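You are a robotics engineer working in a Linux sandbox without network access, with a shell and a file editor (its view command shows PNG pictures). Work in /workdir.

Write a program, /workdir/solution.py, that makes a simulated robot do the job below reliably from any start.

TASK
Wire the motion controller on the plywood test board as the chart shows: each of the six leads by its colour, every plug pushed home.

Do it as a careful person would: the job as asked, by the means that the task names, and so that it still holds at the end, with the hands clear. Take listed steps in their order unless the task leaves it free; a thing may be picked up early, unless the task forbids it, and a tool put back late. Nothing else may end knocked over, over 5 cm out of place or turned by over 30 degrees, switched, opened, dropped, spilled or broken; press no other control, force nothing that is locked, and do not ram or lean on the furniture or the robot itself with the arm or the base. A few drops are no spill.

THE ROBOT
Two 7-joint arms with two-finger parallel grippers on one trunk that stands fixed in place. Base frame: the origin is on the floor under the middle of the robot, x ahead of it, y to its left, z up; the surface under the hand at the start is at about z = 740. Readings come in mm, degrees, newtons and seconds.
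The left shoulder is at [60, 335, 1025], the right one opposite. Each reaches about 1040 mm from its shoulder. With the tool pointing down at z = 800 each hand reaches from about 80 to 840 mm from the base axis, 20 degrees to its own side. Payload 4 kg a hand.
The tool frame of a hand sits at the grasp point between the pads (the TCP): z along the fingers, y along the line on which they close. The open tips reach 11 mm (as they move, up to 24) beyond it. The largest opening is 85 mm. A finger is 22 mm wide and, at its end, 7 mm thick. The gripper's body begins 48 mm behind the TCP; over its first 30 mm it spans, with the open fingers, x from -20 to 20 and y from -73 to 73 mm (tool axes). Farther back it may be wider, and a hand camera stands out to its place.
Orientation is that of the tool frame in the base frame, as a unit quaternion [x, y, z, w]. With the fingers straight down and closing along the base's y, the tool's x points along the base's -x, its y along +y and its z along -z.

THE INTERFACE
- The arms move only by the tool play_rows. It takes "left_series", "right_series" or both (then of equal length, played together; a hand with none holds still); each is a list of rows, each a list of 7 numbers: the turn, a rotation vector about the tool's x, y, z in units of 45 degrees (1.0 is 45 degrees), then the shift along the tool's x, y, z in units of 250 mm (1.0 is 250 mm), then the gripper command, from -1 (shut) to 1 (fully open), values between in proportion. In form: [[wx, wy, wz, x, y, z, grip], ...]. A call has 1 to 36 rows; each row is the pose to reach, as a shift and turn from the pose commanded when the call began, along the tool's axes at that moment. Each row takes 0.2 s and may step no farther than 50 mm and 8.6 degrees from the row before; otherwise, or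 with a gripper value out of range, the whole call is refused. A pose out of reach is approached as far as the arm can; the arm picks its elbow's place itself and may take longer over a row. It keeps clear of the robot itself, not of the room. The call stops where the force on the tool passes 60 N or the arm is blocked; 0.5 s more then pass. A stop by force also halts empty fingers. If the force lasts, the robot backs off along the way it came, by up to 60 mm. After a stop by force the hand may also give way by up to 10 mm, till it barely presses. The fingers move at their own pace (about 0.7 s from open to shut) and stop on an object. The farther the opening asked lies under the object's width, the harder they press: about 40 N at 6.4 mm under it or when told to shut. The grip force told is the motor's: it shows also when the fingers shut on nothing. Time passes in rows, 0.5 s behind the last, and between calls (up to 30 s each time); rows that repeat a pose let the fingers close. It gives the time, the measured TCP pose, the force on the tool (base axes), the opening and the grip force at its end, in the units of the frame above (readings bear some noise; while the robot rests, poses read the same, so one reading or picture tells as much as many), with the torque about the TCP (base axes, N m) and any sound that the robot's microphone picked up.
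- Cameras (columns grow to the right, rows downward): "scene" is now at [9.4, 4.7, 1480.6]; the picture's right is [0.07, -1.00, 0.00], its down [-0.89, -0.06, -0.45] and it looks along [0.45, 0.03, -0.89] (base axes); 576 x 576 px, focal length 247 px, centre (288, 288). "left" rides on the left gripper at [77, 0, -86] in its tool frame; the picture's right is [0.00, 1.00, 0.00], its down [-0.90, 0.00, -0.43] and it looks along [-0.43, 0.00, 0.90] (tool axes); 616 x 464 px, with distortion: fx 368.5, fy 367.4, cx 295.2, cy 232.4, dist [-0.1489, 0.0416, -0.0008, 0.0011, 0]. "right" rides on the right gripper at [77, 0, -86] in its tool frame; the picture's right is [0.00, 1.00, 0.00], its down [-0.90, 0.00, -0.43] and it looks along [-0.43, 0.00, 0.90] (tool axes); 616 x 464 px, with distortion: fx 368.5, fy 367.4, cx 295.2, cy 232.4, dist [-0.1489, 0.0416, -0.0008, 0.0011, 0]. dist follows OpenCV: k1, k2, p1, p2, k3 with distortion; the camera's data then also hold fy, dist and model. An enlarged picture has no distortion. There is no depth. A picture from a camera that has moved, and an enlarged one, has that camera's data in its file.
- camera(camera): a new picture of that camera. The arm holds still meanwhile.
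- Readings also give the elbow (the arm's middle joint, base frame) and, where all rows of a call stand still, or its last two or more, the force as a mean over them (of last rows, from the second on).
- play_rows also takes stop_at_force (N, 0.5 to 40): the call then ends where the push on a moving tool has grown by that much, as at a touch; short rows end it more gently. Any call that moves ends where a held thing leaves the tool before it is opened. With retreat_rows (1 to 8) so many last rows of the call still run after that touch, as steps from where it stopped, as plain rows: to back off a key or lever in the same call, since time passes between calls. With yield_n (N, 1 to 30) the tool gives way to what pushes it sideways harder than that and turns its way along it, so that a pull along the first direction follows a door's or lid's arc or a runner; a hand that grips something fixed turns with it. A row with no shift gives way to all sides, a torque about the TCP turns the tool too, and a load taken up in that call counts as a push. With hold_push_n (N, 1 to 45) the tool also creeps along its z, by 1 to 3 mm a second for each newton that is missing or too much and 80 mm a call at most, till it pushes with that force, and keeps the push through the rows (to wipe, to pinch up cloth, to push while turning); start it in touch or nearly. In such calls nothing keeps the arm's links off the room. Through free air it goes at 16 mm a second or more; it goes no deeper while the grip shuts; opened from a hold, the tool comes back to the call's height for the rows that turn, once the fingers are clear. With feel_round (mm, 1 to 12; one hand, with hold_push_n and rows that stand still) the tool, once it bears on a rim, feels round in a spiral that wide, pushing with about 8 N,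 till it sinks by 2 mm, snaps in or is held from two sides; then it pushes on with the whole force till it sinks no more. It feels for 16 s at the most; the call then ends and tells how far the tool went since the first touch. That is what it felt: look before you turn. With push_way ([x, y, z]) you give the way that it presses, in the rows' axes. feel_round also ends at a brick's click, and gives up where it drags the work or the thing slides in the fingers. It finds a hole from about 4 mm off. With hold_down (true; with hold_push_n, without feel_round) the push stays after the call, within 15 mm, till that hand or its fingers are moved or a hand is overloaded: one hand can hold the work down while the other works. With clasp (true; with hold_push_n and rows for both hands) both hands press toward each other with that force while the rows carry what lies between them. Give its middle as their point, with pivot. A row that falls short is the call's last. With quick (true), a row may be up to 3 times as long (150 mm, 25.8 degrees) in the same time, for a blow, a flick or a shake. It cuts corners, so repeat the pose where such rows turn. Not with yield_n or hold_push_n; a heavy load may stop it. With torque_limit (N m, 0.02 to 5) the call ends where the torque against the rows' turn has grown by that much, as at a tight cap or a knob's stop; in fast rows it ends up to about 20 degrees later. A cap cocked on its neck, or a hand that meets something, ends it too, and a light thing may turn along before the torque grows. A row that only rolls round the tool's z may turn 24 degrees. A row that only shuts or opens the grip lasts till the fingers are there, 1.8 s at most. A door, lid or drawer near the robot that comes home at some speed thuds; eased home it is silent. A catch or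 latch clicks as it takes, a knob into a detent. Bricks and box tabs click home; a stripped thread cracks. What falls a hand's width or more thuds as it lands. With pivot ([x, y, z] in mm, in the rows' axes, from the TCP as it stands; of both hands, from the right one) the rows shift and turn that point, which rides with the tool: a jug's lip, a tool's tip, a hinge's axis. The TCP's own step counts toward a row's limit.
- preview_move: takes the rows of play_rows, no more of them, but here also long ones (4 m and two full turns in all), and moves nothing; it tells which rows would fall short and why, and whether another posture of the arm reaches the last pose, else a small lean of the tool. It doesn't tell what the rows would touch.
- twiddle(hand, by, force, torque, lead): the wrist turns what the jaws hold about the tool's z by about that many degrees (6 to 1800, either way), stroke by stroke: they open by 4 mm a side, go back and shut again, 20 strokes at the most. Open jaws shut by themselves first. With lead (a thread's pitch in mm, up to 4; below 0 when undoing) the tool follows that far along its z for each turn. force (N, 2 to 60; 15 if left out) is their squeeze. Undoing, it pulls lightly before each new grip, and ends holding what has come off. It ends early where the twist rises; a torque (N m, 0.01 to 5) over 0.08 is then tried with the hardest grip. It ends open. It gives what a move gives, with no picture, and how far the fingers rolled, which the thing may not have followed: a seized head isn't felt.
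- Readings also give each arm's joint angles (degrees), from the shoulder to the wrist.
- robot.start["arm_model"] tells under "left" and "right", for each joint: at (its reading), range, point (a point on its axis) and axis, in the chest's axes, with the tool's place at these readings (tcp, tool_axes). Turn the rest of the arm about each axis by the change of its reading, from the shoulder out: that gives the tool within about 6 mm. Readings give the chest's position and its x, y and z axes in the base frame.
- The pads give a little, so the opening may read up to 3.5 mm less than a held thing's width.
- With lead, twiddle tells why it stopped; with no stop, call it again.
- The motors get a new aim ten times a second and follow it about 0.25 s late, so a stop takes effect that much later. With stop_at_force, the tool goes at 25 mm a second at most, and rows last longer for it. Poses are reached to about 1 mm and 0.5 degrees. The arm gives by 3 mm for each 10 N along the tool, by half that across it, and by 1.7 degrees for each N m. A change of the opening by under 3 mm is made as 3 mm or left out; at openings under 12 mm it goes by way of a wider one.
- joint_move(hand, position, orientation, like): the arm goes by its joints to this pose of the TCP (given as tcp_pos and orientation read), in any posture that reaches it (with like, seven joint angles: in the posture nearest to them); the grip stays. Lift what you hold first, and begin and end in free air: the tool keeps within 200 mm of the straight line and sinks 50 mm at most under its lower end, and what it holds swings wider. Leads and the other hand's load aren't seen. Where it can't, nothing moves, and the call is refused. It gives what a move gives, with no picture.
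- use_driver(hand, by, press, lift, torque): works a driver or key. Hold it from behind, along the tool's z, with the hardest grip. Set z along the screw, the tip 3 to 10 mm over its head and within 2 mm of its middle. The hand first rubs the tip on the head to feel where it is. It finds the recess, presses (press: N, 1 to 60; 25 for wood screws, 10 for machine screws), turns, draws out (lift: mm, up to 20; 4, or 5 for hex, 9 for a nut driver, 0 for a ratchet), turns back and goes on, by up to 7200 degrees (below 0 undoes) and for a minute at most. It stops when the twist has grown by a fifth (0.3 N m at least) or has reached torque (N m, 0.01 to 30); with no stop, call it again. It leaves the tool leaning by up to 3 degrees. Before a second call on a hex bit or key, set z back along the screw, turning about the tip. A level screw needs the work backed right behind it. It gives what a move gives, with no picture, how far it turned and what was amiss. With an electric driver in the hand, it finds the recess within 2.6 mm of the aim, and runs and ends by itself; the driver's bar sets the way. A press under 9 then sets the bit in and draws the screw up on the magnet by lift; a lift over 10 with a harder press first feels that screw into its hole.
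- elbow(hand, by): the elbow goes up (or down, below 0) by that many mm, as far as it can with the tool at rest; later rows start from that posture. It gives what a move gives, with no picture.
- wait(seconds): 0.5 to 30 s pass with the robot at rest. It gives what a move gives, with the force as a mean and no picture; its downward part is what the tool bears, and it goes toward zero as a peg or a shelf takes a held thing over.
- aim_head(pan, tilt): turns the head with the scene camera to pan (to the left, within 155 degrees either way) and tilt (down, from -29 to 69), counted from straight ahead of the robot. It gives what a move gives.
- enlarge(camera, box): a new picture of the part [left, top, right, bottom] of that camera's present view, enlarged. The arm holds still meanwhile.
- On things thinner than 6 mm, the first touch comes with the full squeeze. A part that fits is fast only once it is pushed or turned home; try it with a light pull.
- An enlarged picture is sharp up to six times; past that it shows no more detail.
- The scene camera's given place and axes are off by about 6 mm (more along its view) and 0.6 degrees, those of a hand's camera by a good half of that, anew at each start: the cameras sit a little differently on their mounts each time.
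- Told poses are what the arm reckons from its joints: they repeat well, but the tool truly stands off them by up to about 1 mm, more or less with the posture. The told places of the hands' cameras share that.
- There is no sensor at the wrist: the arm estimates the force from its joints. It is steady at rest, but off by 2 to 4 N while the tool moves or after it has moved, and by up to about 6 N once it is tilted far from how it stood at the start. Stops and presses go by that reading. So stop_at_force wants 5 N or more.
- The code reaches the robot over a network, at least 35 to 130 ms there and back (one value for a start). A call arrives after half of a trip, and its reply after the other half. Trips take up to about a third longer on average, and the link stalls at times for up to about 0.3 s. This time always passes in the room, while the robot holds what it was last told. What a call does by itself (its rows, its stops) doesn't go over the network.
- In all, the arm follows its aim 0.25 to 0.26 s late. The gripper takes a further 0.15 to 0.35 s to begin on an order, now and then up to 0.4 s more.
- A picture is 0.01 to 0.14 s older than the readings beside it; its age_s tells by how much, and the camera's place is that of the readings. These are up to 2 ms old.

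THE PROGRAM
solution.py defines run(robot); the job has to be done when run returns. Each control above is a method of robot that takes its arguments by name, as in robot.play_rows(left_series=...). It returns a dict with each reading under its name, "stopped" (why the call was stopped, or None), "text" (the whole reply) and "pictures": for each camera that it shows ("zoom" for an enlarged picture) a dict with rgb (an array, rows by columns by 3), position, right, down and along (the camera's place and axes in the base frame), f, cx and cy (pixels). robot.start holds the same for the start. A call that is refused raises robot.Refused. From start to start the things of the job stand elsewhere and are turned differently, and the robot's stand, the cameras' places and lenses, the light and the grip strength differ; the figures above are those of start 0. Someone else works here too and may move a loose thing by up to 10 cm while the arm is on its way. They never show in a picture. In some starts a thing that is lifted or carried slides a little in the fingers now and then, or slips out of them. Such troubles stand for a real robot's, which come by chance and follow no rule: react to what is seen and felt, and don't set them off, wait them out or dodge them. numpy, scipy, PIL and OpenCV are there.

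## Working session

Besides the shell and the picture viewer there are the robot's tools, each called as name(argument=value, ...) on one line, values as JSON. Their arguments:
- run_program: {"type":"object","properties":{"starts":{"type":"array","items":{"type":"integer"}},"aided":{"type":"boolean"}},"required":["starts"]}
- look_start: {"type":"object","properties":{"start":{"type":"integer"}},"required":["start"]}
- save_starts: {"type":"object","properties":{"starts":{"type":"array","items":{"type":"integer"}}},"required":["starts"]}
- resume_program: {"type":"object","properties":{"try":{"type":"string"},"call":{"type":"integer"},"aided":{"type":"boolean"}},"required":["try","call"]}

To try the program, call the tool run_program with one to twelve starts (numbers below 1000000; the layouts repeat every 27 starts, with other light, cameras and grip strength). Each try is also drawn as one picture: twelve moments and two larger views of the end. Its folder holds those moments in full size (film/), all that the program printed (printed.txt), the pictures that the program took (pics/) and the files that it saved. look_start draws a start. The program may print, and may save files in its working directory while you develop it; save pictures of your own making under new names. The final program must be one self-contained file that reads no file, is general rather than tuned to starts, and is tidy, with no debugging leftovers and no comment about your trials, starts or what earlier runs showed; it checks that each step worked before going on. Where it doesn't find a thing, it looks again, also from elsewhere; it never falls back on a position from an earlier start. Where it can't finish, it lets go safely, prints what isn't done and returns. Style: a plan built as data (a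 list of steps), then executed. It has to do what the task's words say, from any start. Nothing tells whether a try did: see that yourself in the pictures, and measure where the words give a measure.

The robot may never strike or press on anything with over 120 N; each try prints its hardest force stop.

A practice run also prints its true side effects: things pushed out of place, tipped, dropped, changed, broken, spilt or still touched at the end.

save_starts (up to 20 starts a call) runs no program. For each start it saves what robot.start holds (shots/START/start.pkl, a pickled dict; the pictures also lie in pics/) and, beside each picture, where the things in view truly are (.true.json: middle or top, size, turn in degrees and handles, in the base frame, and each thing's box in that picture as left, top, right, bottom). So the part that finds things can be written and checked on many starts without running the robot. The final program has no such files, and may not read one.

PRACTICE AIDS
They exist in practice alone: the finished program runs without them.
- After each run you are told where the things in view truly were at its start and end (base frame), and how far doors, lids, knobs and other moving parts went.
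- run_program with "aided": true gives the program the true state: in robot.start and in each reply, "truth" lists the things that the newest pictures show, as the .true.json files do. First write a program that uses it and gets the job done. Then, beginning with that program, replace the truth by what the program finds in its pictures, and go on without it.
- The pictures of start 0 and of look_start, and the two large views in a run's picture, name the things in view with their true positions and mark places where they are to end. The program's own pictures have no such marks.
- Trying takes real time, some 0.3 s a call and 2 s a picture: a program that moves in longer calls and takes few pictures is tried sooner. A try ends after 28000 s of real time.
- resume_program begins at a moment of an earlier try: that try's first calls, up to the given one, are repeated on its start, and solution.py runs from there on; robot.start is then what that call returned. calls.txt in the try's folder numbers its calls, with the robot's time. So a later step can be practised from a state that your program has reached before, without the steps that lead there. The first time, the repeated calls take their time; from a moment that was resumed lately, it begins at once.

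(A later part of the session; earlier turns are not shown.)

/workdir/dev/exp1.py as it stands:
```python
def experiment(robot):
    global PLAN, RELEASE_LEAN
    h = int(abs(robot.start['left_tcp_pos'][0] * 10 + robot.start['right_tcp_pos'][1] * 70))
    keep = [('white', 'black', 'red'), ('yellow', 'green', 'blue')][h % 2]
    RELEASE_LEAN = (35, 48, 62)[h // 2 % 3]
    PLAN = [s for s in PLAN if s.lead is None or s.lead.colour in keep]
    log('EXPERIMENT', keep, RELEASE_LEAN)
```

View /workdir/out/a.png

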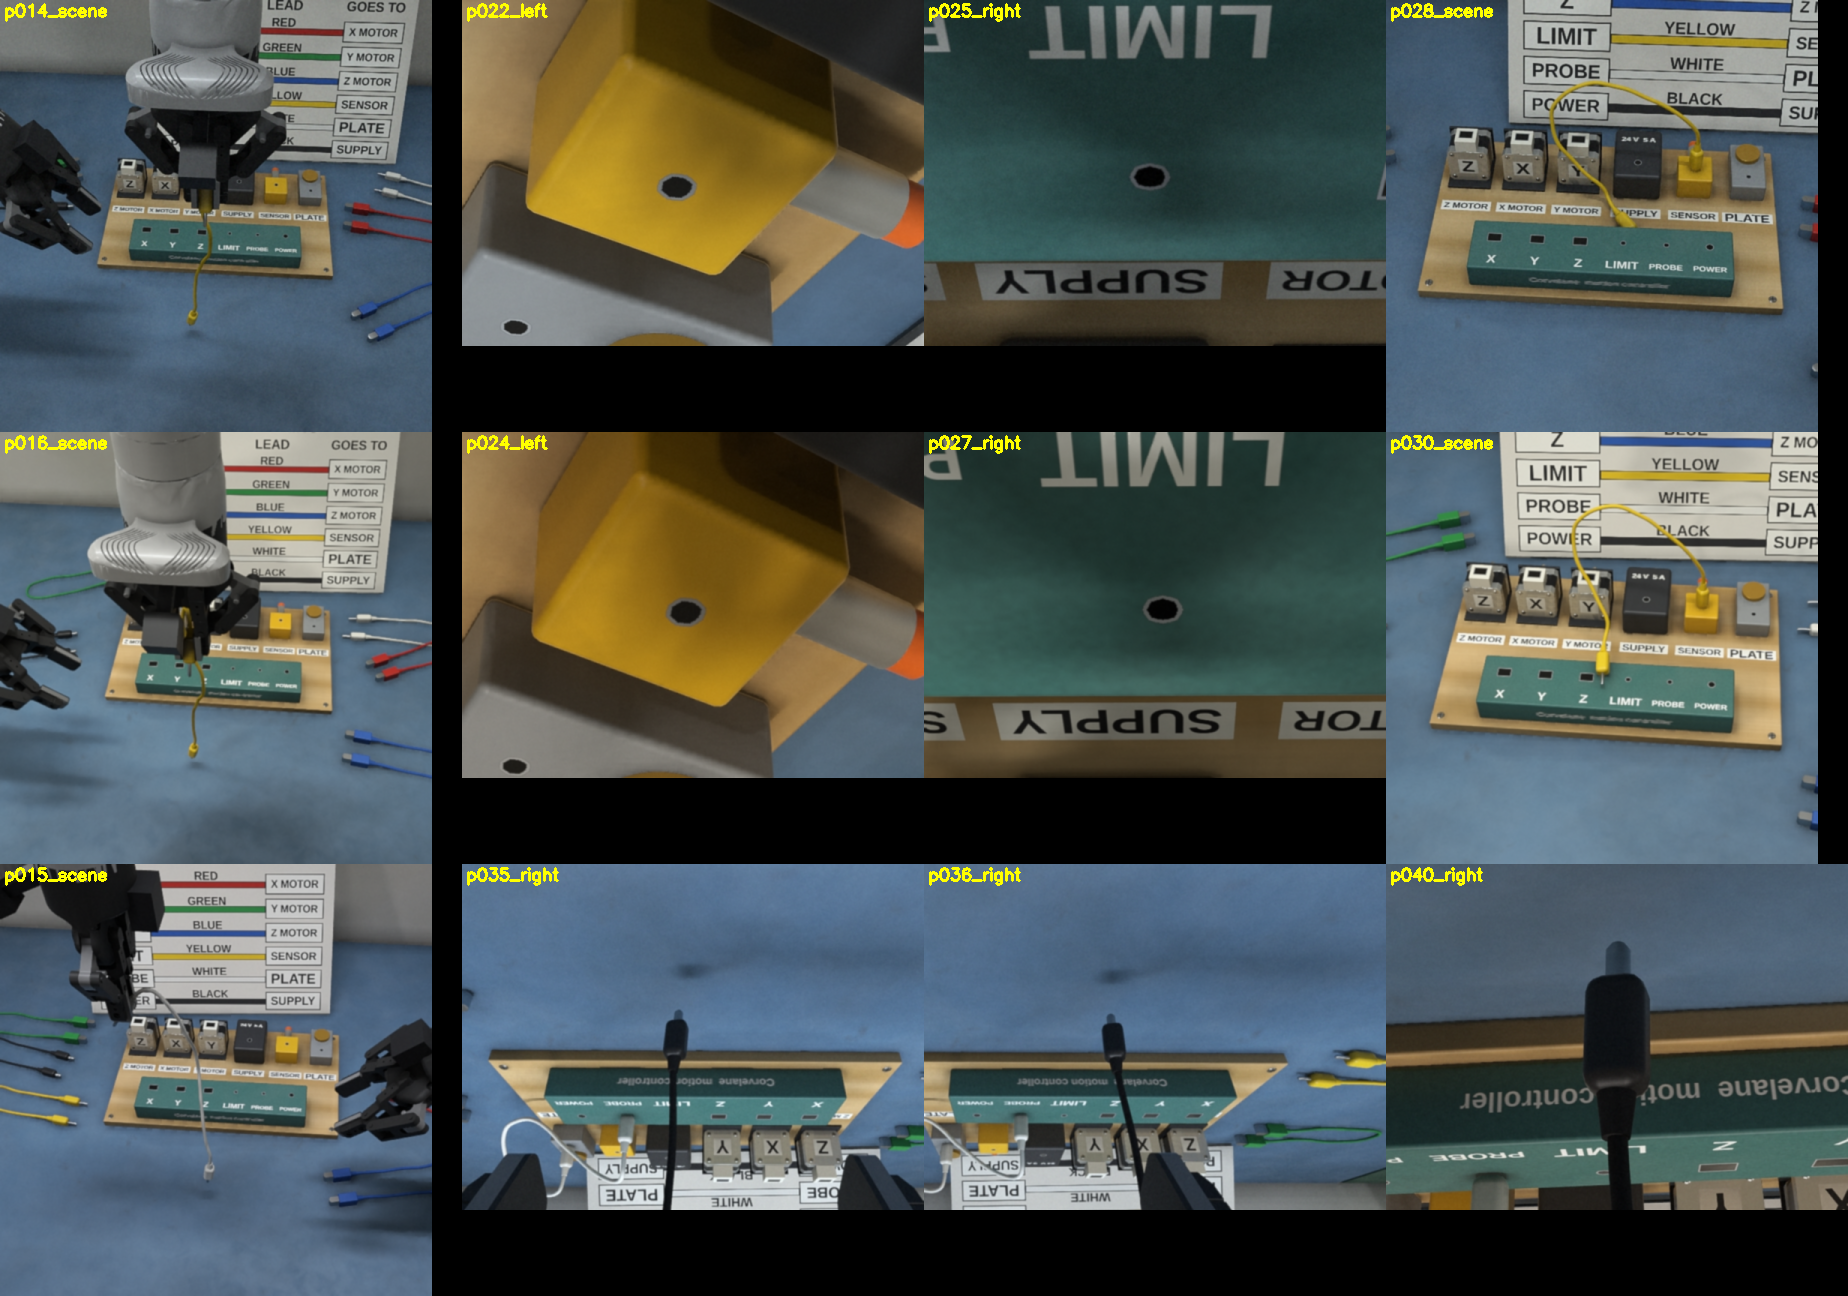

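```bash
cd /workdir && wc -l src/* dev/debug.py dev/exp1.py && cat src/a_base.py src/b_motion.py
```

```text
   64 src/a_base.py
  263 src/b_motion.py
  153 src/c_picture.py
  240 src/d_things.py
  519 src/e_job.py
  119 dev/debug.py
    7 dev/exp1.py
 1365 total
"""Wire the motion controller on the test board as its chart shows.

A lead is lifted by one plug so that the other hangs straight down.  Each hand
then takes one hanging plug in a grasp fit for pushing, and both plugs are
steered into their sockets by the hand cameras and pushed until they snap home.
Lengths are in mm, angles in degrees, forces in newtons.
"""
import math
import re
from collections import namedtuple
from dataclasses import dataclass

import cv2
import numpy as np
from scipy.spatial.transform import Rotation

AHEAD, LEFT, UP = np.eye(3)


class Setback(Exception):
    """A step did not have the effect that it should have."""


# ---------------------------------------------------------------- geometry

def unit(v):
    return np.asarray(v, float) / np.linalg.norm(v)


def level(v):
    """The horizontal direction of a vector."""
    return unit([v[0], v[1], 0.0])


def turn(vector):
    """The rotation matrix of a rotation vector in degrees."""
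    return Rotation.from_rotvec(vector, degrees=True).as_matrix()


def turn_vector(matrix):
    return Rotation.from_matrix(matrix).as_rotvec(degrees=True)


def leaning(side, angle=0.0):
    """Tool axes with the camera on the given side and the wrist leant toward it."""
    side, a = level(side), math.radians(angle)
    x = side * math.cos(a) - UP * math.sin(a)
    z = -side * math.sin(a) - UP * math.cos(a)
    return np.column_stack([x, np.cross(z, x), z])


def tilt_and_yaw(axes):
    """Split tool axes into a yaw about the vertical and the tilt that follows it."""
    hinge = np.cross(-UP, axes[:, 2])
    size = np.linalg.norm(hinge)
    tilt = hinge / max(size, 1e-9) * math.degrees(math.atan2(size, -axes[2, 2]))
    x = turn(-tilt) @ axes[:, 0]
    return tilt, math.degrees(math.atan2(x[1], x[0]))


def from_tilt_and_yaw(tilt, yaw):
    return turn(tilt) @ turn(UP * yaw) @ leaning(AHEAD)


# ---------------------------------------------------------------- the arms

WRIST_BACK = 310.0          # from the TCP back to the wrist joint
WRIST_REACH = 715.0         # usable distance from the shoulder to the wrist
OPEN, SHUT = 85.0, 0.0
ROWS_PER_CALL = 36
DEGREES_PER_ROW = 8.0
OVERSTRAIN = 1e4
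ROWS_PER_SWING = 6          # the period of a hanging lead


class Chain:
    """The joint model of one arm."""

    def __init__(self, start, hand):
        model = start['arm_model'][hand]
        chest = np.array(start['chest axes'], float).T
        origin = np.array(start['chest position'], float)
        self.at = np.array(model['at'], float)
        self.low, self.high = np.array(model['range'], float).T
        self.points = np.array(model['point']) @ chest.T + origin
        self.axes = np.array([unit(a) for a in model['axis']]) @ chest.T
        self.tcp = chest @ model['tcp'] + origin
        self.tool = Rotation.from_matrix(chest @ np.array(model['tool_axes']).T).as_matrix()
        self.shoulder = self.points[1]

    def forward(self, angles):
        """The TCP, the tool axes, and the joints' points and axes."""
        spin, shift, points, axes = np.eye(3), np.zeros(3), [], []
        for own, point, axis in zip(turn(self.axes * (angles - self.at)[:, None]), self.points, self.axes):
            points.append(spin @ point + shift)
            axes.append(spin @ axis)
            shift = shift + spin @ (point - own @ point)
            spin = spin @ own
        return spin @ self.tcp + shift, spin @ self.tool, np.array(points), np.array(axes)

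    def inverse(self, place, axes, angles):
        """The posture nearest to the given one that has this pose, or None."""
        for _ in range(40):
            tcp, tool, points, hinges = self.forward(angles)
            error = np.r_[(place - tcp) / 200, np.radians(turn_vector(axes @ tool.T))]
            if np.linalg.norm(error) < 2e-3:
                return angles
            jacobian = np.vstack([np.cross(hinges, tcp - points).T / 200, hinges.T])
            step = np.degrees(jacobian.T @ np.linalg.solve(jacobian @ jacobian.T + 2e-3 * np.eye(6), error))
            angles = angles + step * min(1.0, 20 / np.abs(step).max())
        return None

    def room(self, angles):
        """How far each joint is from the end of its range."""
        return np.minimum(angles - self.low, self.high - angles)

    def elbow_up(self, place, axes):
        """The posture for this pose with the elbow on top and no joint flipped, or None."""
        to_wrist = place - WRIST_BACK * axes[:, 2] - self.shoulder
        bearing = math.degrees(math.atan2(to_wrist[1], to_wrist[0])) * np.sign(self.axes[0, 2])
        found = [self.inverse(place, axes, np.array([bearing, 30, 0, 85, 0, 65, roll], float))
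                 for roll in (-120, 0, 120)]
        found = [q for q in found if q is not None and q[5] > 0 and self.room(q).min() > 0]
        return max(found, key=lambda q: self.forward(q)[2][3, 2]) if found else None

    def strain(self, poses, angles):
        """How awkward it is to follow the poses from this posture; past OVERSTRAIN, the joints may not do it."""
        side, cost = np.sign(self.shoulder[1]), 0.0
        for place, axes in poses:
            following = self.inverse(place, axes, angles)
            if following is None:
                return OVERSTRAIN * len(poses)
            points, room = self.forward(following)[2], self.room(following)
            elbow_out = side * points[3, 1] - max(side * self.shoulder[1], side * points[5, 1])
            cost += (1 + (np.abs(following - angles).max() / 10) ** 2 + np.maximum(0, 12 - room).sum()
                     + max(0.0, elbow_out - 40) + 10 * (following[5] < 5) + OVERSTRAIN * (room.min() < 0))
            angles = following
        return cost


class Arm:
    """One arm, with the pose that it was last told to have."""

    def __init__(self, cell, hand):
        self.cell, self.hand = cell, hand
        self.chain = Chain(cell.robot.start, hand)
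        self.outward = LEFT * np.sign(self.chain.shoulder[1])
        self.side = LEFT if hand == 'left' else -AHEAD          # to which it leans when it pushes a plug
        self.opening = min(self.width, OPEN)
        self.camera_shift = np.zeros(3)
        self.held = None
        self.take_measured_pose()

    def reading(self, name):
        return np.array(self.cell.readings[f'{self.hand}_{name}'], float)

    @property
    def width(self):
        return float(self.reading('grip_width'))

    @property
    def measured(self):
        return self.reading('tcp_pos'), Rotation.from_quat(self.reading('orientation')).as_matrix()

    @property
    def plug(self):
        """The pose of the plug that it holds."""
        place, axes = self.measured
        return Pose(place + axes @ self.held.plug.place, axes @ self.held.plug.axes)

    def is_at(self, place, axes, distance, angle):
        """Whether the tool is within so many mm and degrees of a pose."""
        own = Pose(*self.measured)
        return np.linalg.norm(own.place - place) <= distance and np.linalg.norm(turn_vector(own.axes @ axes.T)) <= angle

    def take_measured_pose(self):
        self.place, self.axes = self.measured

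    def within_reach(self, place, axes):
        """The axes, leant toward the shoulder as far as it takes to reach the place."""
        hinge = np.cross(level(place - self.chain.shoulder), UP)
        for angle in range(0, 80, 2):
            leant = turn(hinge * angle) @ axes
            if np.linalg.norm(place - WRIST_BACK * leant[:, 2] - self.chain.shoulder) <= WRIST_REACH:
                return leant
        raise Setback(f'the {self.hand} hand cannot reach {np.round(place)}')

    def routes(self, place, axes, step, rows):
        """Straight ways to a pose: yawing either way round, leant throughout or upright in between.

        With a lead in hand, the speed rises and falls over one period of its swing, which leaves it still.
        """
        ramp = ROWS_PER_SWING if self.held else 1
        (tilt0, yaw0), (tilt1, yaw1) = tilt_and_yaw(self.axes), tilt_and_yaw(axes)
        short = (yaw1 - yaw0 + 180) % 360 - 180
        for yaw in (short, short - math.copysign(360, short)):
            first, last = np.r_[tilt0, yaw0], np.r_[tilt1, yaw0 + yaw]
            for corners in ([first, last], [first, first * [0, 0, 0, 1], last * [0, 0, 0, 1], last]):
                corners = np.array(corners)
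                legs = np.diff(corners, axis=0)
                tilts, yaws = np.linalg.norm(legs[:, :3], axis=1), np.abs(legs[:, 3])
                marks = np.r_[0, np.cumsum(np.sqrt(tilts ** 2 + tilts * yaws + yaws ** 2) + 1e-6)]
                count = math.ceil(max(1, rows - ramp + 1, marks[-1] / DEGREES_PER_ROW,
                                      np.linalg.norm(place - self.place) / step))
                shares = np.cumsum(np.convolve(np.ones(count), np.ones(ramp))) / (count * ramp)
                angles = np.column_stack([np.interp(shares * marks[-1], marks, c) for c in corners.T])
                yield [(self.place + (place - self.place) * s, from_tilt_and_yaw(a[:3], a[3]))
                       for s, a in zip(shares, angles)]

    def route(self, place, axes, step, rows=1):
        """The easiest straight way to a pose, and its strain."""
        angles, best, least = self.reading('joint angles'), None, math.inf
        for poses in self.routes(place, axes, step, rows):
            cost = self.chain.strain(poses, angles)
            if cost < least:
                best, least = poses, cost
            if least < 3 * len(poses):
                break
        return best, least

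    def rows(self, poses):
        return [[*(turn_vector(self.axes.T @ axes) / 45).tolist(), *(self.axes.T @ (place - self.place) / 250).tolist(),
                 2 * self.opening / OPEN - 1] for place, axes in poses]

    def move(self, place=None, axes=None, step=40.0, **options):
        place = self.place if place is None else place
        return self.cell.move({self: (place, self.axes if axes is None else axes)}, step, **options)

    def go(self, place, axes, step):
        """Go through free air to a pose: straight if the joints allow it."""
        if self.route(place, axes, step)[1] < OVERSTRAIN:
            self.move(place, axes, step)
        else:
            self.swing_to(place, axes)

    def grip(self, opening):
        self.opening = opening
        return self.cell.play({self: [(self.place, self.axes)] * 2})

    def swing_to(self, place, axes):
        """Go to a pose by the joints, ending with the elbow on top."""
        posture = self.chain.elbow_up(place, axes)
        if posture is None:
            raise Setback(f'the {self.hand} arm has no posture for {np.round(place)}')
        self.cell.call('joint_move', hand=self.hand, position=place.tolist(),
                       orientation=Rotation.from_matrix(axes).as_quat().tolist(), like=posture.tolist())
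        self.take_measured_pose()

    def look(self, at=None, field=None):
        """A picture from this hand, or an enlarged one that shows `field` mm around a point."""
        return self.cell.look(self.hand, at, field, self.measured[1] @ self.camera_shift)


class Cell:
    """The robot: its two arms, its cameras and its latest readings."""

    def __init__(self, robot):
        self.robot, self.readings = robot, robot.start
        self.left, self.right = self.arms = Arm(self, 'left'), Arm(self, 'right')
        self.table_colour = {}

    def other(self, arm):
        return self.right if arm is self.left else self.left

    def call(self, tool, **arguments):
        try:
            self.readings = getattr(self.robot, tool)(**arguments)
        except self.robot.Refused as refusal:
            raise Setback(f'{tool} was refused: {refusal}') from None
        return self.readings

    def play(self, series, **options):
        """Play equally long lists of poses, one for each arm that moves, till they end or are stopped."""
        length = len(next(iter(series.values())))
        size = math.ceil(length / math.ceil(length / ROWS_PER_CALL))
        for first in range(0, length, size):
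            part = {arm: poses[first:first + size] for arm, poses in series.items()}
            reply = self.call('play_rows', **{f'{arm.hand}_series': arm.rows(p) for arm, p in part.items()}, **options)
            for arm, poses in part.items():
                arm.place, arm.axes = poses[-1]
                if reply['stopped'] or not arm.is_at(*poses[-1], 3, 2):
                    arm.take_measured_pose()
            if reply['stopped']:
                break
        return reply

    def move(self, goals, step=40.0, **options):
        """Move one arm or both in straight lines; only a stop that was asked for is in order."""
        for _ in range(2):
            series = {arm: arm.route(*goal, step)[0] for arm, goal in goals.items()}
            while min(map(len, series.values())) < (rows := max(map(len, series.values()))):
                series = {arm: poses if len(poses) == rows else arm.route(*goals[arm], step, rows)[0]
                          for arm, poses in series.items()}
            reply = self.play(series, **options)
            if 'stop_at_force' in options:
                return reply
            if reply['stopped']:
                raise Setback(reply['stopped'])
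            short = [arm for arm, goal in goals.items() if not arm.is_at(*goal, 3, 2)]
            if not short:
                return reply
        if not all(arm.is_at(*goals[arm], 8, 5) for arm in short):
            raise Setback(f'the {short[0].hand} hand fell short of {np.round(goals[short[0]][0])}')
        return reply

    def look(self, camera, at=None, field=None, shift=np.zeros(3)):
        if at is None:
            return Picture(self.robot.camera(camera=camera)['pictures'][camera], shift, self.table_colour.get(camera))
        view = self.view(camera, shift)
        size = np.array(view.size, float)
        half = size / 2 * np.clip(field * view.scale(at) / size[1], 1 / 6, 1)
        middle = np.clip(view.project(at), half, size - half)
        reply = self.robot.enlarge(camera=camera, box=np.r_[middle - half, middle + half].tolist())
        return Picture(reply['pictures']['zoom'], shift, self.table_colour.get(camera))

    def view(self, camera, shift):
        """Where a camera now is, reckoned from its first picture without taking another."""
        if camera == 'scene':
            return self.overview
        start, (place, axes) = self.robot.start, getattr(self, camera).measured
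        moved = axes @ Rotation.from_quat(start[camera + '_orientation']).as_matrix().T
        data = dict(start['pictures'][camera])
        data['position'] = place + moved @ (np.array(data['position']) - start[camera + '_tcp_pos'])
        data.update({name: moved @ data[name] for name in ('right', 'down', 'along')})
        return Picture(data, shift)
```

```bash
cd /workdir && cat src/e_job.py
```

```text
# ---------------------------------------------------------------- the job

TABLE_Z = 740.0             # about; the survey of the board tells it more closely
LEAN = 35.0                 # of the tool against the plug that it pushes
PUSH = 20.0
HANGING_HEIGHT = 50.0       # of a hanging plug's front over the table
CARRYING_HEIGHT = 230.0     # of a held plug's front over the table
RELEASE_LEAN = 45.0         # of the tool that lets a plug go: it bends back the kink that its grasp has made
TRAVEL_HEIGHT = 260.0       # over the table: clear of the leads that are plugged in
FINGER_THICKNESS = 7.8
PARKS = {'left': np.array([480.0, 340.0, 1060.0]), 'right': np.array([480.0, -290.0, 1060.0])}

# The grasp for pushing: the plug's pose in the tool's axes.  Its cord leaves past the gripper's body.
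PUSH_GRASP = Pose(np.array([6.45, 0.0, 32.0]), turn(LEFT * LEAN))


@dataclass
class Hold:
    """What a hand holds, and how the other end of the lead hangs from it."""
    width: float
    side: np.ndarray            # on which the hand keeps its camera, away from the cord
    drop: np.ndarray            # the hanging plug's front, in the upright tool's axes
    plug: Pose = None           # in the tool's axes, if it is held fit for pushing
    yaw: float = 0.0            # by which the hand turns the hanging plug for the other hand
    in_socket: bool = False


Grasp = namedtuple('Grasp', 'merit place cord opening behind')


class Job:
    """The steps of the job.  Each does only what is still missing, so that it can be taken again."""

    def __init__(self, robot):
        self.cell = Cell(robot)
        self.arms = self.cell.arms
        self.board = None
        self.wired = set()

    # ---- places

    @property
    def table_z(self):
        return self.board.place[2] - BOARD_HEIGHT

    @property
    def station(self):
        """The bare spot of the table, in front of the board, over which leads are hung."""
        return self.board.place - 150 * AHEAD - BOARD_HEIGHT * UP

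    def socket(self, name):
        return Pose(self.board.place + self.board.axes @ SOCKETS[name], self.board.axes)

    def socket_for(self, arm, lead):
        return lead.device if arm is self.cell.left else lead.controller

    def kind_for(self, arm, lead):
        """The plug's kind with its x toward the side to which the arm leans."""
        kind = lead.kind
        return kind._replace(width=kind.height, height=kind.width) if arm is self.cell.left else kind

    def over_table(self, place, height):
        return np.array([place[0], place[1], self.table_z + height])

    def on_bare_table(self, points):
        offset = points[..., :2] - self.board.place[:2]
        return ~np.all(np.abs(offset - BOARD_MIDDLE) < BOARD_HALF_SIZE, axis=-1)

    # ---- ways

    def rise(self, arm, height=TRAVEL_HEIGHT):
        if arm.place[2] < self.table_z + height - 1:
            place = self.over_table(arm.place, height)
            arm.move(place, arm.within_reach(place, arm.axes))

    def travel(self, arm, place, axes):
        """Take an empty hand up, over and down to a pose."""
        self.rise(arm)
        above = self.over_table(place, max(TRAVEL_HEIGHT, place[2] - self.table_z))
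        arm.go(above, arm.within_reach(above, axes), 45)
        if above[2] > place[2]:
            arm.move(place, axes)

    def park(self):
        """Take the hands out of the head's view."""
        for arm in self.arms:
            if self.board:
                self.rise(arm)
            arm.swing_to(PARKS[arm.hand], leaning(LEFT))

    # ---- getting to know the place

    def find_board(self):
        self.park()
        for pan, tilt in ((4, 52), (30, 52), (-25, 52), (4, 66)):
            self.cell.call('aim_head', pan=pan, tilt=tilt)
            picture = self.cell.overview = self.cell.look('scene')
            picture.table_colour = picture.colour_at((np.array([400, 50, TABLE_Z]) + grid((60, 4), (250, 4), (0, 1)))[None])
            self.cell.table_colour['scene'] = picture.table_colour
            board, sureness = spot_board(picture, TABLE_Z)
            if sureness > 0.55:
                self.board = board
                return
        raise Setback('the board is not to be seen')

    def calibrate(self, hand):
        """Learn the table's colour in a hand's camera, and from the fingertips where that camera truly sits."""
        arm = getattr(self.cell, hand)
        for offset in (0, 50, -50):
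            self.travel(arm, self.station + offset * LEFT + 90 * UP, leaning(LEFT))
            arm.grip(30)
            arm.camera_shift, tool = np.zeros(3), Pose(*arm.measured)
            picture = arm.look(tool.place + 18 * tool.axes[:, 2], 45)
            between = tool.place + (grid((12, 2), (6, 2), (0, 1)) + [0, 0, 20]) @ tool.axes.T
            picture.table_colour = self.cell.table_colour[hand] = picture.colour_at(between[None])
            seen, support = fit_fingers(picture, tool, arm.width)
            if support > 0.6:
                arm.camera_shift = (tool.place - seen.place) @ tool.axes
                break
        else:
            raise Setback(f'the {hand} camera does not show the fingertips')
        self.travel(arm, PARKS[hand], leaning(LEFT))

    def survey(self):
        """Fix the board's pose from the holes of its sockets."""
        arm = self.cell.right
        arm.grip(OPEN)
        for offset in ((-70, 0, 130), (-80, 25, 160), (-60, -25, 150)):
            self.travel(arm, self.board.place + offset, leaning(arm.side, LEAN))
            board, support = fit_board([arm.look()], self.board)
            if support > 0.7:
                self.board = board
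                return
        raise Setback('the sockets are not where the board should have them')

    # ---- picking a lead off the table

    def find_lead(self, lead):
        """Where the head's camera sees the plugs of a lead."""
        self.park()
        looks = [(20, 260), (20, -260), (-200, 0), (-150, 400), (-150, -400), (250, 400), (250, -400)]
        for offset in looks:
            picture = self.cell.look('scene', self.over_table(self.board.place + [*offset, 0], 0), 520)
            plugs = spot_plugs(picture, lead, self.table_z, self.on_bare_table)
            if plugs and plugs[0][0] > 0.7:
                return [plug for _, plug in plugs]
        raise Setback(f'the {lead.colour} lead is not to be seen')

    def picking_axes(self, arm, place, cord):
        """The tool nearly upright, its camera over the nose, and leant away from the chart if that is near."""
        lean = np.interp(place[0] - self.board.place[0], [110, 170], [0, 8])
        return arm.within_reach(place, turn(LEFT * -lean) @ leaning(-cord))

    def grasps(self, picture, lead, plug):
        """The ways to take a lying plug, by its body or by the cord behind it, with their merits."""
        like, free = picture.likeness(lead.colour), picture.likeness('table')
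        plug, _ = fit_outline([(picture, like)], plug_outline(lead.kind), plug, [5, 0.3, 5, 3, 10, 0.1], (3, 2, 1.5, 1))
        across, cord = level(plug.axes[:, 0]), -level(plug.axes[:, 2])
        for behind, width, height, merit in ((0, lead.kind.width, 6, 1.0), (40, 4, 2, 0.6), (60, 4, 2, 0.5)):
            place = self.over_table(centre_of(plug) + behind * cord, height)
            if behind:
                offsets = np.arange(-8, 8.1, 0.5)
                strip = place + offsets[:, None] * across + np.arange(-6, 6.1)[:, None, None] * cord
                profile = np.convolve(picture.sample(like, strip).mean(0), np.ones(7) / 7, 'same') - np.abs(offsets) / 50
                if profile.max() < 0.4:
                    continue
                place = place + offsets[profile.argmax()] * across
            for gap in (7, 3.5):
                sideways = np.arange(width / 2 + 3, width / 2 + gap + FINGER_THICKNESS + 1.5)
                prints = (place + np.r_[sideways, -sideways][:, None] * across
                          + np.arange(-12, 12.1, 1.5)[:, None, None] * cord)
                blocked = 1 - (picture.sample(free, prints) * picture.shows(prints) > 0.3).mean()
                far = max(0.0, place[0] - self.board.place[0] - 100) / 400
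                yield Grasp(merit + gap / 40 - 8 * blocked - far, place, cord, width + 2 * gap, behind)

    def best_grasp(self, arm, lead, near, reach):
        """The best grasp that the hand's camera shows within reach of a place, or None."""
        def allowed(points):
            return np.linalg.norm((points - near)[..., :2], axis=-1) < reach

        picture = arm.look()
        grasps = [grasp for _, plug in spot_plugs(picture, lead, self.table_z, allowed)
                  for grasp in self.grasps(picture, lead, plug)]
        return max(grasps, key=lambda grasp: grasp.merit, default=None)

    def pick_up(self, lead):
        """Take one end of a lead off the table and lift it till the other end hangs."""
        if any(arm.held for arm in self.arms):
            return
        plug = min(self.find_lead(lead), key=lambda plug: plug.place[0])
        arm = self.cell.left if plug.place[1] > self.board.place[1] else self.cell.right
        grasp = Grasp(0, centre_of(plug), -level(plug.axes[:, 2]), 30, 0)
        arm.grip(grasp.opening)
        for _ in range(4):
            place = self.over_table(grasp.place, 110)
            axes = self.picking_axes(arm, place, grasp.cord)
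            if np.linalg.norm(place - arm.place) > 150:
                self.travel(arm, place, axes)
            else:
                arm.move(place, axes)
            last, grasp = grasp, self.best_grasp(arm, lead, grasp.place, 160)
            if grasp is None:
                raise Setback(f'the {lead.colour} lead is no longer where it was seen')
            if np.linalg.norm(grasp.place - last.place) < 3 + 47 * (last.merit == 0):
                break
        axes = self.picking_axes(arm, grasp.place, grasp.cord)
        low = self.over_table(grasp.place, 2.5) - FINGER_TIP * axes[:, 2]
        low = low + UP * abs(axes[2, 1]) * (grasp.opening / 2 + FINGER_THICKNESS)
        arm.opening = grasp.opening
        arm.move(low + 25 * UP, axes)
        if grasp.behind:
            arm.move(low - 6 * UP, step=3, stop_at_force=6)
            arm.move(arm.place + UP)
        elif arm.move(low, step=5, stop_at_force=8)['stopped'] and arm.place[2] > low[2] + 6:
            raise Setback(f'the fingers met something over the {lead.colour} plug')
        arm.grip(SHUT)
        least, most = (1.5, 6) if grasp.behind else (lead.kind.width - 2, 1.42 * lead.kind.height)
        if not least < arm.width < most:
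            raise Setback(f'the fingers closed to {arm.width:.0f} mm at the {lead.colour} lead')
        arm.held = Hold(arm.width, arm.outward, np.array([-57.0, 0, 352 - grasp.behind]))
        self.lift(arm)

    def lift(self, arm):
        """Lift what a hand holds till the lead hangs clear, and bring it round the board's corner."""
        self.rise(arm, arm.held.drop[2] + HANGING_HEIGHT + 25)
        if arm.place[0] > self.station[0] + 60:
            corner = np.array([self.station[0], arm.place[1], arm.place[2]])
            arm.move(corner, arm.within_reach(corner, leaning(arm.axes[:, 0])), 25)

    # ---- getting both plugs into the grasp for pushing

    def showing_pose(self, holder, front=None):
        """The holder's pose at which the other plug of its lead hangs at a place, or else over the station."""
        axes = turn(UP * holder.held.yaw) @ leaning(holder.held.side)
        place = (self.station + HANGING_HEIGHT * UP if front is None else front) - axes @ holder.held.drop
        return place, holder.within_reach(place, axes)

    def taking_pose(self, plug, back=0.0, aside=0.0):
        """The tool's pose that has a plug in the grasp for pushing, or so far short of it and toward the robot."""
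        axes = plug.axes @ PUSH_GRASP.axes.T
        inward = -np.sign(self.station @ level(axes[:, 1])) * axes[:, 1]
        return plug.place - axes @ PUSH_GRASP.place - back * axes[:, 2] + aside * inward, axes

    def take_other_end(self, lead):
        """Let a hand that does not yet hold a plug fit for pushing take the hanging one."""
        holder = max(self.arms, key=lambda arm: (bool(arm.held and arm.held.plug), bool(arm.held)))
        taker = self.cell.other(holder)
        if taker.held and taker.held.plug:
            return
        if taker.held:
            self.hand_over(taker, holder)
        self.reach_for_hanging(holder, taker, lead)
        self.take_for_pushing(taker, lead)

    def take_for_pushing(self, arm, lead):
        arm.grip(SHUT)
        across = self.kind_for(arm, lead).height
        if not across - 2.2 < arm.width < (across + 0.5 if lead.kind is BLOCK else 19):
            raise Setback(f'the fingers closed to {arm.width:.0f} mm on the {lead.colour} plug')
        arm.held = Hold(arm.width, arm.side, np.array([-57.0, 0, 312]), PUSH_GRASP)

    def hand_over(self, giver, holder):
        """Swing the lead end over end, so nearly straight that it catches on nothing, and let the giver's plug go."""
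        chord = unit(holder.place - giver.place)
        if giver.held.yaw and chord[2] < -0.7:
            giver.held.yaw = 0
            giver.move(*self.showing_pose(giver, holder.plug.place), step=20)
        holder.held.yaw, side, length = 0, giver.held.side, giver.held.drop[2]
        middle, hinge = self.station + 240 * UP, np.cross(level(holder.held.side - side), UP)
        for angle in (-45, 0, 45):
            half = turn(hinge * angle) @ np.cross(UP, hinge) * (length - 35) / 2
            if unit(half)[2] > chord[2] - 0.2:
                self.cell.move({holder: (middle + half, leaning(holder.held.side)),
                                giver: (middle - half, leaning(side, max(0, angle / 2)))})
                self.check_hold()
        place, axes = self.showing_pose(holder)
        below = np.r_[self.station[:2], place[2] - length + 70] + 30 * side
        self.cell.move({holder: (place, axes), giver: (below, leaning(side, RELEASE_LEAN))})
        self.check_hold()
        giver.held = None
        giver.grip(50)
        giver.move(giver.place - 200 * giver.axes[:, 2], step=25)

    def look_when_still(self, arm, at, field):
        """An enlarged picture, taken once nothing in it moves any more."""
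        for _ in range(10):
            self.cell.call('wait', seconds=5)
            before = arm.look(at, field)
            self.cell.call('wait', seconds=0.5)
            picture = arm.look(at, field)
            if not picture.differs_from(before):
                break
        self.check_hold()
        return picture

    def sight_hanging(self, taker, lead, square):
        """The pose of the plug that hangs near a place, and the views that show it; the pose is None if none does."""
        place, axes = self.taking_pose(square, 110)
        taker.opening = OPEN
        if not taker.is_at(place, axes, 160, 60):
            self.travel(taker, self.over_table(place + 230 * taker.outward, 300), axes)
        for back, field in ((110, 180), (160, 320)):
            taker.move(*self.taking_pose(square, back))
            pictures = [self.look_when_still(taker, centre_of(square), field)]
            taker.move(*self.taking_pose(square, back, 80))
            pictures.append(taker.look(centre_of(square), field))
            views = [(picture, picture.likeness(lead.colour)) for picture in pictures]
            plug, support = spot_hanging(views, self.kind_for(taker, lead), square, 0.4 * field)
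            if support > 0.55:
                return plug, views
        return None, views

    def reach_for_hanging(self, holder, taker, lead):
        """Set the taker's open fingers round the hanging plug, once that hangs still, square and within reach."""
        kind, square = self.kind_for(taker, lead), upright(self.station + HANGING_HEIGHT * UP, taker.side)
        turns = np.arange(0, 360, 180 if lead.kind is BLOCK else 45)

        def misfit(tilt):
            """By how much a plug is tilted farther than the taker can follow."""
            return np.linalg.norm(np.maximum(0, np.abs(tilt @ square.axes - [0, -10, 0]) - [28, 20, 0]))

        for _ in range(5):
            holder.go(*self.showing_pose(holder), 20)
            plug, views = self.sight_hanging(taker, lead, square)
            if plug is None:
                break
            off = plug.place - square.place
            holder.held.drop = holder.held.drop + off @ turn(UP * holder.held.yaw) @ leaning(holder.held.side)
            tilt, roll = hang_of(plug, square)
            if (abs(roll) < 25 or lead.kind is not BLOCK) and not misfit(tilt) and np.abs(off - [0, 0, 10]).max() < 30:
                plug = Pose(plug.place, from_tilt_and_yaw(tilt, tilt_and_yaw(square.axes)[1] + roll))
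                for aside in (55, 0):
                    taker.move(*self.taking_pose(squared(plug, square), 50, aside), step=25)
                    picture = taker.look(centre_of(plug), 70)
                    views.append((picture, picture.likeness(lead.colour)))
                plug, support = fit_plug(views, kind, plug)
                if lead.kind is BLOCK and support > 0.55 and nose_is_broad(picture, plug) != (kind.height > kind.width):
                    roll += 90
                elif support > 0.55 and self.close_in(taker, lead, plug, square):
                    return
                taker.move(*self.taking_pose(squared(plug, square), 110), step=25)
            holder.held.yaw += min(turns - roll, key=lambda yaw: misfit(1.2 * turn(UP * yaw) @ tilt)
                                   - np.cos(np.radians(holder.held.yaw + yaw)))
        self.put_down(holder)
        raise Setback(f'the {lead.colour} plug does not hang free and square')

    def close_in(self, taker, lead, plug, square):
        """Set the open fingers round a plug; tells whether it is then seen between them."""
        taker.move(*self.taking_pose(squared(plug, square)), step=15)
        picture = taker.look(centre_of(plug), 70)
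        seen = search_plug([(picture, picture.likeness(lead.colour))], plug_outline(self.kind_for(taker, lead)), plug,
                           [np.zeros(3)], grid((20, 0.5), (20, 0.5)) @ picture.axes[:, :2].T, 1.0)
        return np.linalg.norm(seen.place - plug.place) < 2.5

    # ---- plugging in

    def pushing_pose(self, arm, lead, front):
        """The tool's pose that has its plug upright and square to the socket, with its front at a place."""
        yaw = 30 if arm is self.cell.left and lead.kind is not BLOCK else 0       # keeps the camera off the motors
        axes = leaning(turn(UP * yaw) @ self.board.axes @ arm.side, LEAN)
        return front - axes @ PUSH_GRASP.place, axes

    def carry_to(self, lead, fronts):
        self.cell.move({arm: self.pushing_pose(arm, lead, front) for arm, front in fronts.items()}, 30)
        self.check_hold()

    def over_station(self):
        """Where the two plugs are held before they cross the board."""
        return {self.cell.left: self.station + [50, 60, CARRYING_HEIGHT],
                self.cell.right: self.station + [-80, -40, CARRYING_HEIGHT]}

    def carry(self, lead):
        """Bring both plugs over their sockets."""
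        sockets = {arm: self.socket(self.socket_for(arm, lead)).place for arm in self.arms}
        self.carry_to(lead, self.over_station())
        self.carry_to(lead, {arm: self.over_table(place, CARRYING_HEIGHT) for arm, place in sockets.items()})
        self.carry_to(lead, {arm: place + (lead.kind.nose + 45) * UP for arm, place in sockets.items()})

    def aim(self, arm, lead):
        """Set a plug's nose just over its socket, by two pictures from different heights."""
        socket, pictures = self.socket(self.socket_for(arm, lead)), []
        for height in (45, 10):
            self.carry_to(lead, {arm: socket.place + (lead.kind.nose + height) * UP})
            pictures.append(arm.look(socket.place, 50))
            socket, support = fit_socket(pictures, socket, lead.kind.hole)
            if support < 0.5:
                raise Setback(f'the socket {self.socket_for(arm, lead)} is not clear to see')
        self.carry_to(lead, {arm: socket.place + (lead.kind.nose + 3) * UP})
        return socket

    def press(self, arm, poses, force, **options):
        """Play poses while pressing straight down, and return what the robot tells of it."""
        reply = self.cell.play({arm: poses}, hold_push_n=force, push_way=(arm.axes.T @ -UP).tolist(), **options)
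        arm.take_measured_pose()
        return reply['text']

    def plug_in(self, lead, hand):
        """Feel a plug into its socket and push it till it snaps home; one that binds on the way is rocked."""
        arm = getattr(self.cell, hand)
        for spiral, rock in ((5, 7), (8, 12)):
            socket = self.aim(arm, lead)
            arm.held.in_socket = True
            told = self.press(arm, [(arm.place, arm.axes)] * 3, PUSH, feel_round=spiral)
            off = arm.plug.place - socket.place
            if 'snap' not in told and off[2] < lead.kind.nose - 1 and np.linalg.norm(off[:2]) < spiral + 2:
                angles = np.interp(np.arange(35), [1, 8, 10, 24, 26, 33], [0, rock, rock, -rock, -rock, 0])
                rocking = [(arm.place, arm.axes @ turn(LEFT * angle)) for angle in angles]
                told = self.press(arm, rocking, PUSH, pivot=PUSH_GRASP.place.tolist())
                self.press(arm, [(arm.place, arm.axes)] * 8, 2)
            if 'snap' in told:
                return
            self.unplug(arm)
        arm.held.plug = None
        raise Setback(f'the {lead.colour} plug does not go into {self.socket_for(arm, lead)}')

    def unplug(self, arm):
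        arm.move(arm.place + 40 * UP, step=5)
        arm.held.in_socket = False

    def let_go(self, lead):
        """Open both hands and draw them back along their fingers."""
        for arm in self.arms:
            arm.held = None
            arm.grip(30)
        self.wired.add(lead)
        self.cell.move({arm: (arm.place - 120 * arm.axes[:, 2], arm.axes) for arm in self.arms}, 20)

    # ---- setbacks

    def check_hold(self):
        """Notice whatever has left the fingers."""
        lost = [arm for arm in self.arms if arm.held and arm.width < arm.held.width / 2]
        for arm in lost:
            arm.held = None
        if lost:
            raise Setback(f'the lead has slipped from the {lost[0].hand} hand')
        for arm in self.arms:
            if arm.held and arm.held.plug and arm.width < 10:
                arm.held.plug, arm.held.width = None, arm.width
                raise Setback(f'the plug has slid in the {arm.hand} hand')

    def recover(self, lead):
        """After a setback, take empty hands out of the way and what is still held back to the station."""
        self.check_hold()
        holders = [arm for arm in self.arms if arm.held]
        for arm in self.arms:
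            if not arm.held:
                self.withdraw(arm)
            elif arm.held.in_socket:
                self.unplug(arm)
        if len(holders) == 1:
            self.lift(holders[0])
        elif holders and any(arm.place[0] > self.station[0] + 100 for arm in holders):
            self.cell.move({arm: (self.over_table(arm.place, CARRYING_HEIGHT + 30), arm.axes) for arm in holders}, 30)
            self.carry_to(lead, self.over_station())

    def withdraw(self, arm):
        """Open an empty hand and take it back along its fingers and out of the way."""
        if np.linalg.norm(arm.place - PARKS[arm.hand]) > 5:
            arm.grip(max(30, arm.width))
            if arm.place[2] < self.table_z + 150:
                arm.move(arm.place - 100 * arm.axes[:, 2], step=20)
            self.travel(arm, PARKS[arm.hand], leaning(LEFT))

    def put_down(self, holder):
        """Lay a lead that hangs from one hand stretched out on the bare table in front of the board."""
        self.withdraw(self.cell.other(holder))
        self.lift(holder)
        line = self.station - 60 * AHEAD
        holder.go(*self.showing_pose(holder, line - 100 * holder.outward + HANGING_HEIGHT * UP), 25)
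        holder.move(line + 250 * holder.outward + 55 * UP, leaning(holder.held.side), 20)
        holder.held = None
        self.withdraw(holder)

    def give_up(self, lead):
        """Leave a lead on the table and the hands empty."""
        self.recover(lead)
        if all(arm.held for arm in self.arms):
            self.hand_over(*sorted(self.arms, key=lambda arm: arm.held.plug is not None))
        for arm in self.arms:
            if arm.held:
                self.put_down(arm)


# ---------------------------------------------------------------- the plan

# The steps of a stage are taken in their order; after a setback, the stage is taken again from its first step.
Stage = namedtuple('Stage', 'name lead steps')
ATTEMPTS = 7

PLAN = [Stage('finding the board', None, [('find_board',), ('calibrate', 'left'), ('calibrate', 'right'), ('survey',)]),
        *(Stage(f'the {lead.colour} lead from {lead.controller} to {lead.device}', lead,
                [('pick_up', lead), ('take_other_end', lead), ('take_other_end', lead), ('carry', lead),
                 ('plug_in', lead, 'left'), ('plug_in', lead, 'right'), ('let_go', lead)]) for lead in CHART),
        Stage('clearing the hands', None, [('park',)])]


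def carry_out(job, stage):
    """Take the steps of a stage, as often as it needs; tells whether they were done."""
    for attempt in range(ATTEMPTS):
        try:
            if attempt and stage.lead:
                job.recover(stage.lead)
            for step, *arguments in stage.steps:
                getattr(job, step)(*arguments)
            return True
        except Setback as setback:
            print(f'Setback with {stage.name}: {setback}.')
    return False


def run(robot):
    job = Job(robot)
    for stage in PLAN:
        if not carry_out(job, stage):
            print(f'Not done: {stage.name}.')
            if stage.lead is None:
                return
            carry_out(job, stage._replace(steps=[('give_up', stage.lead)]))
```

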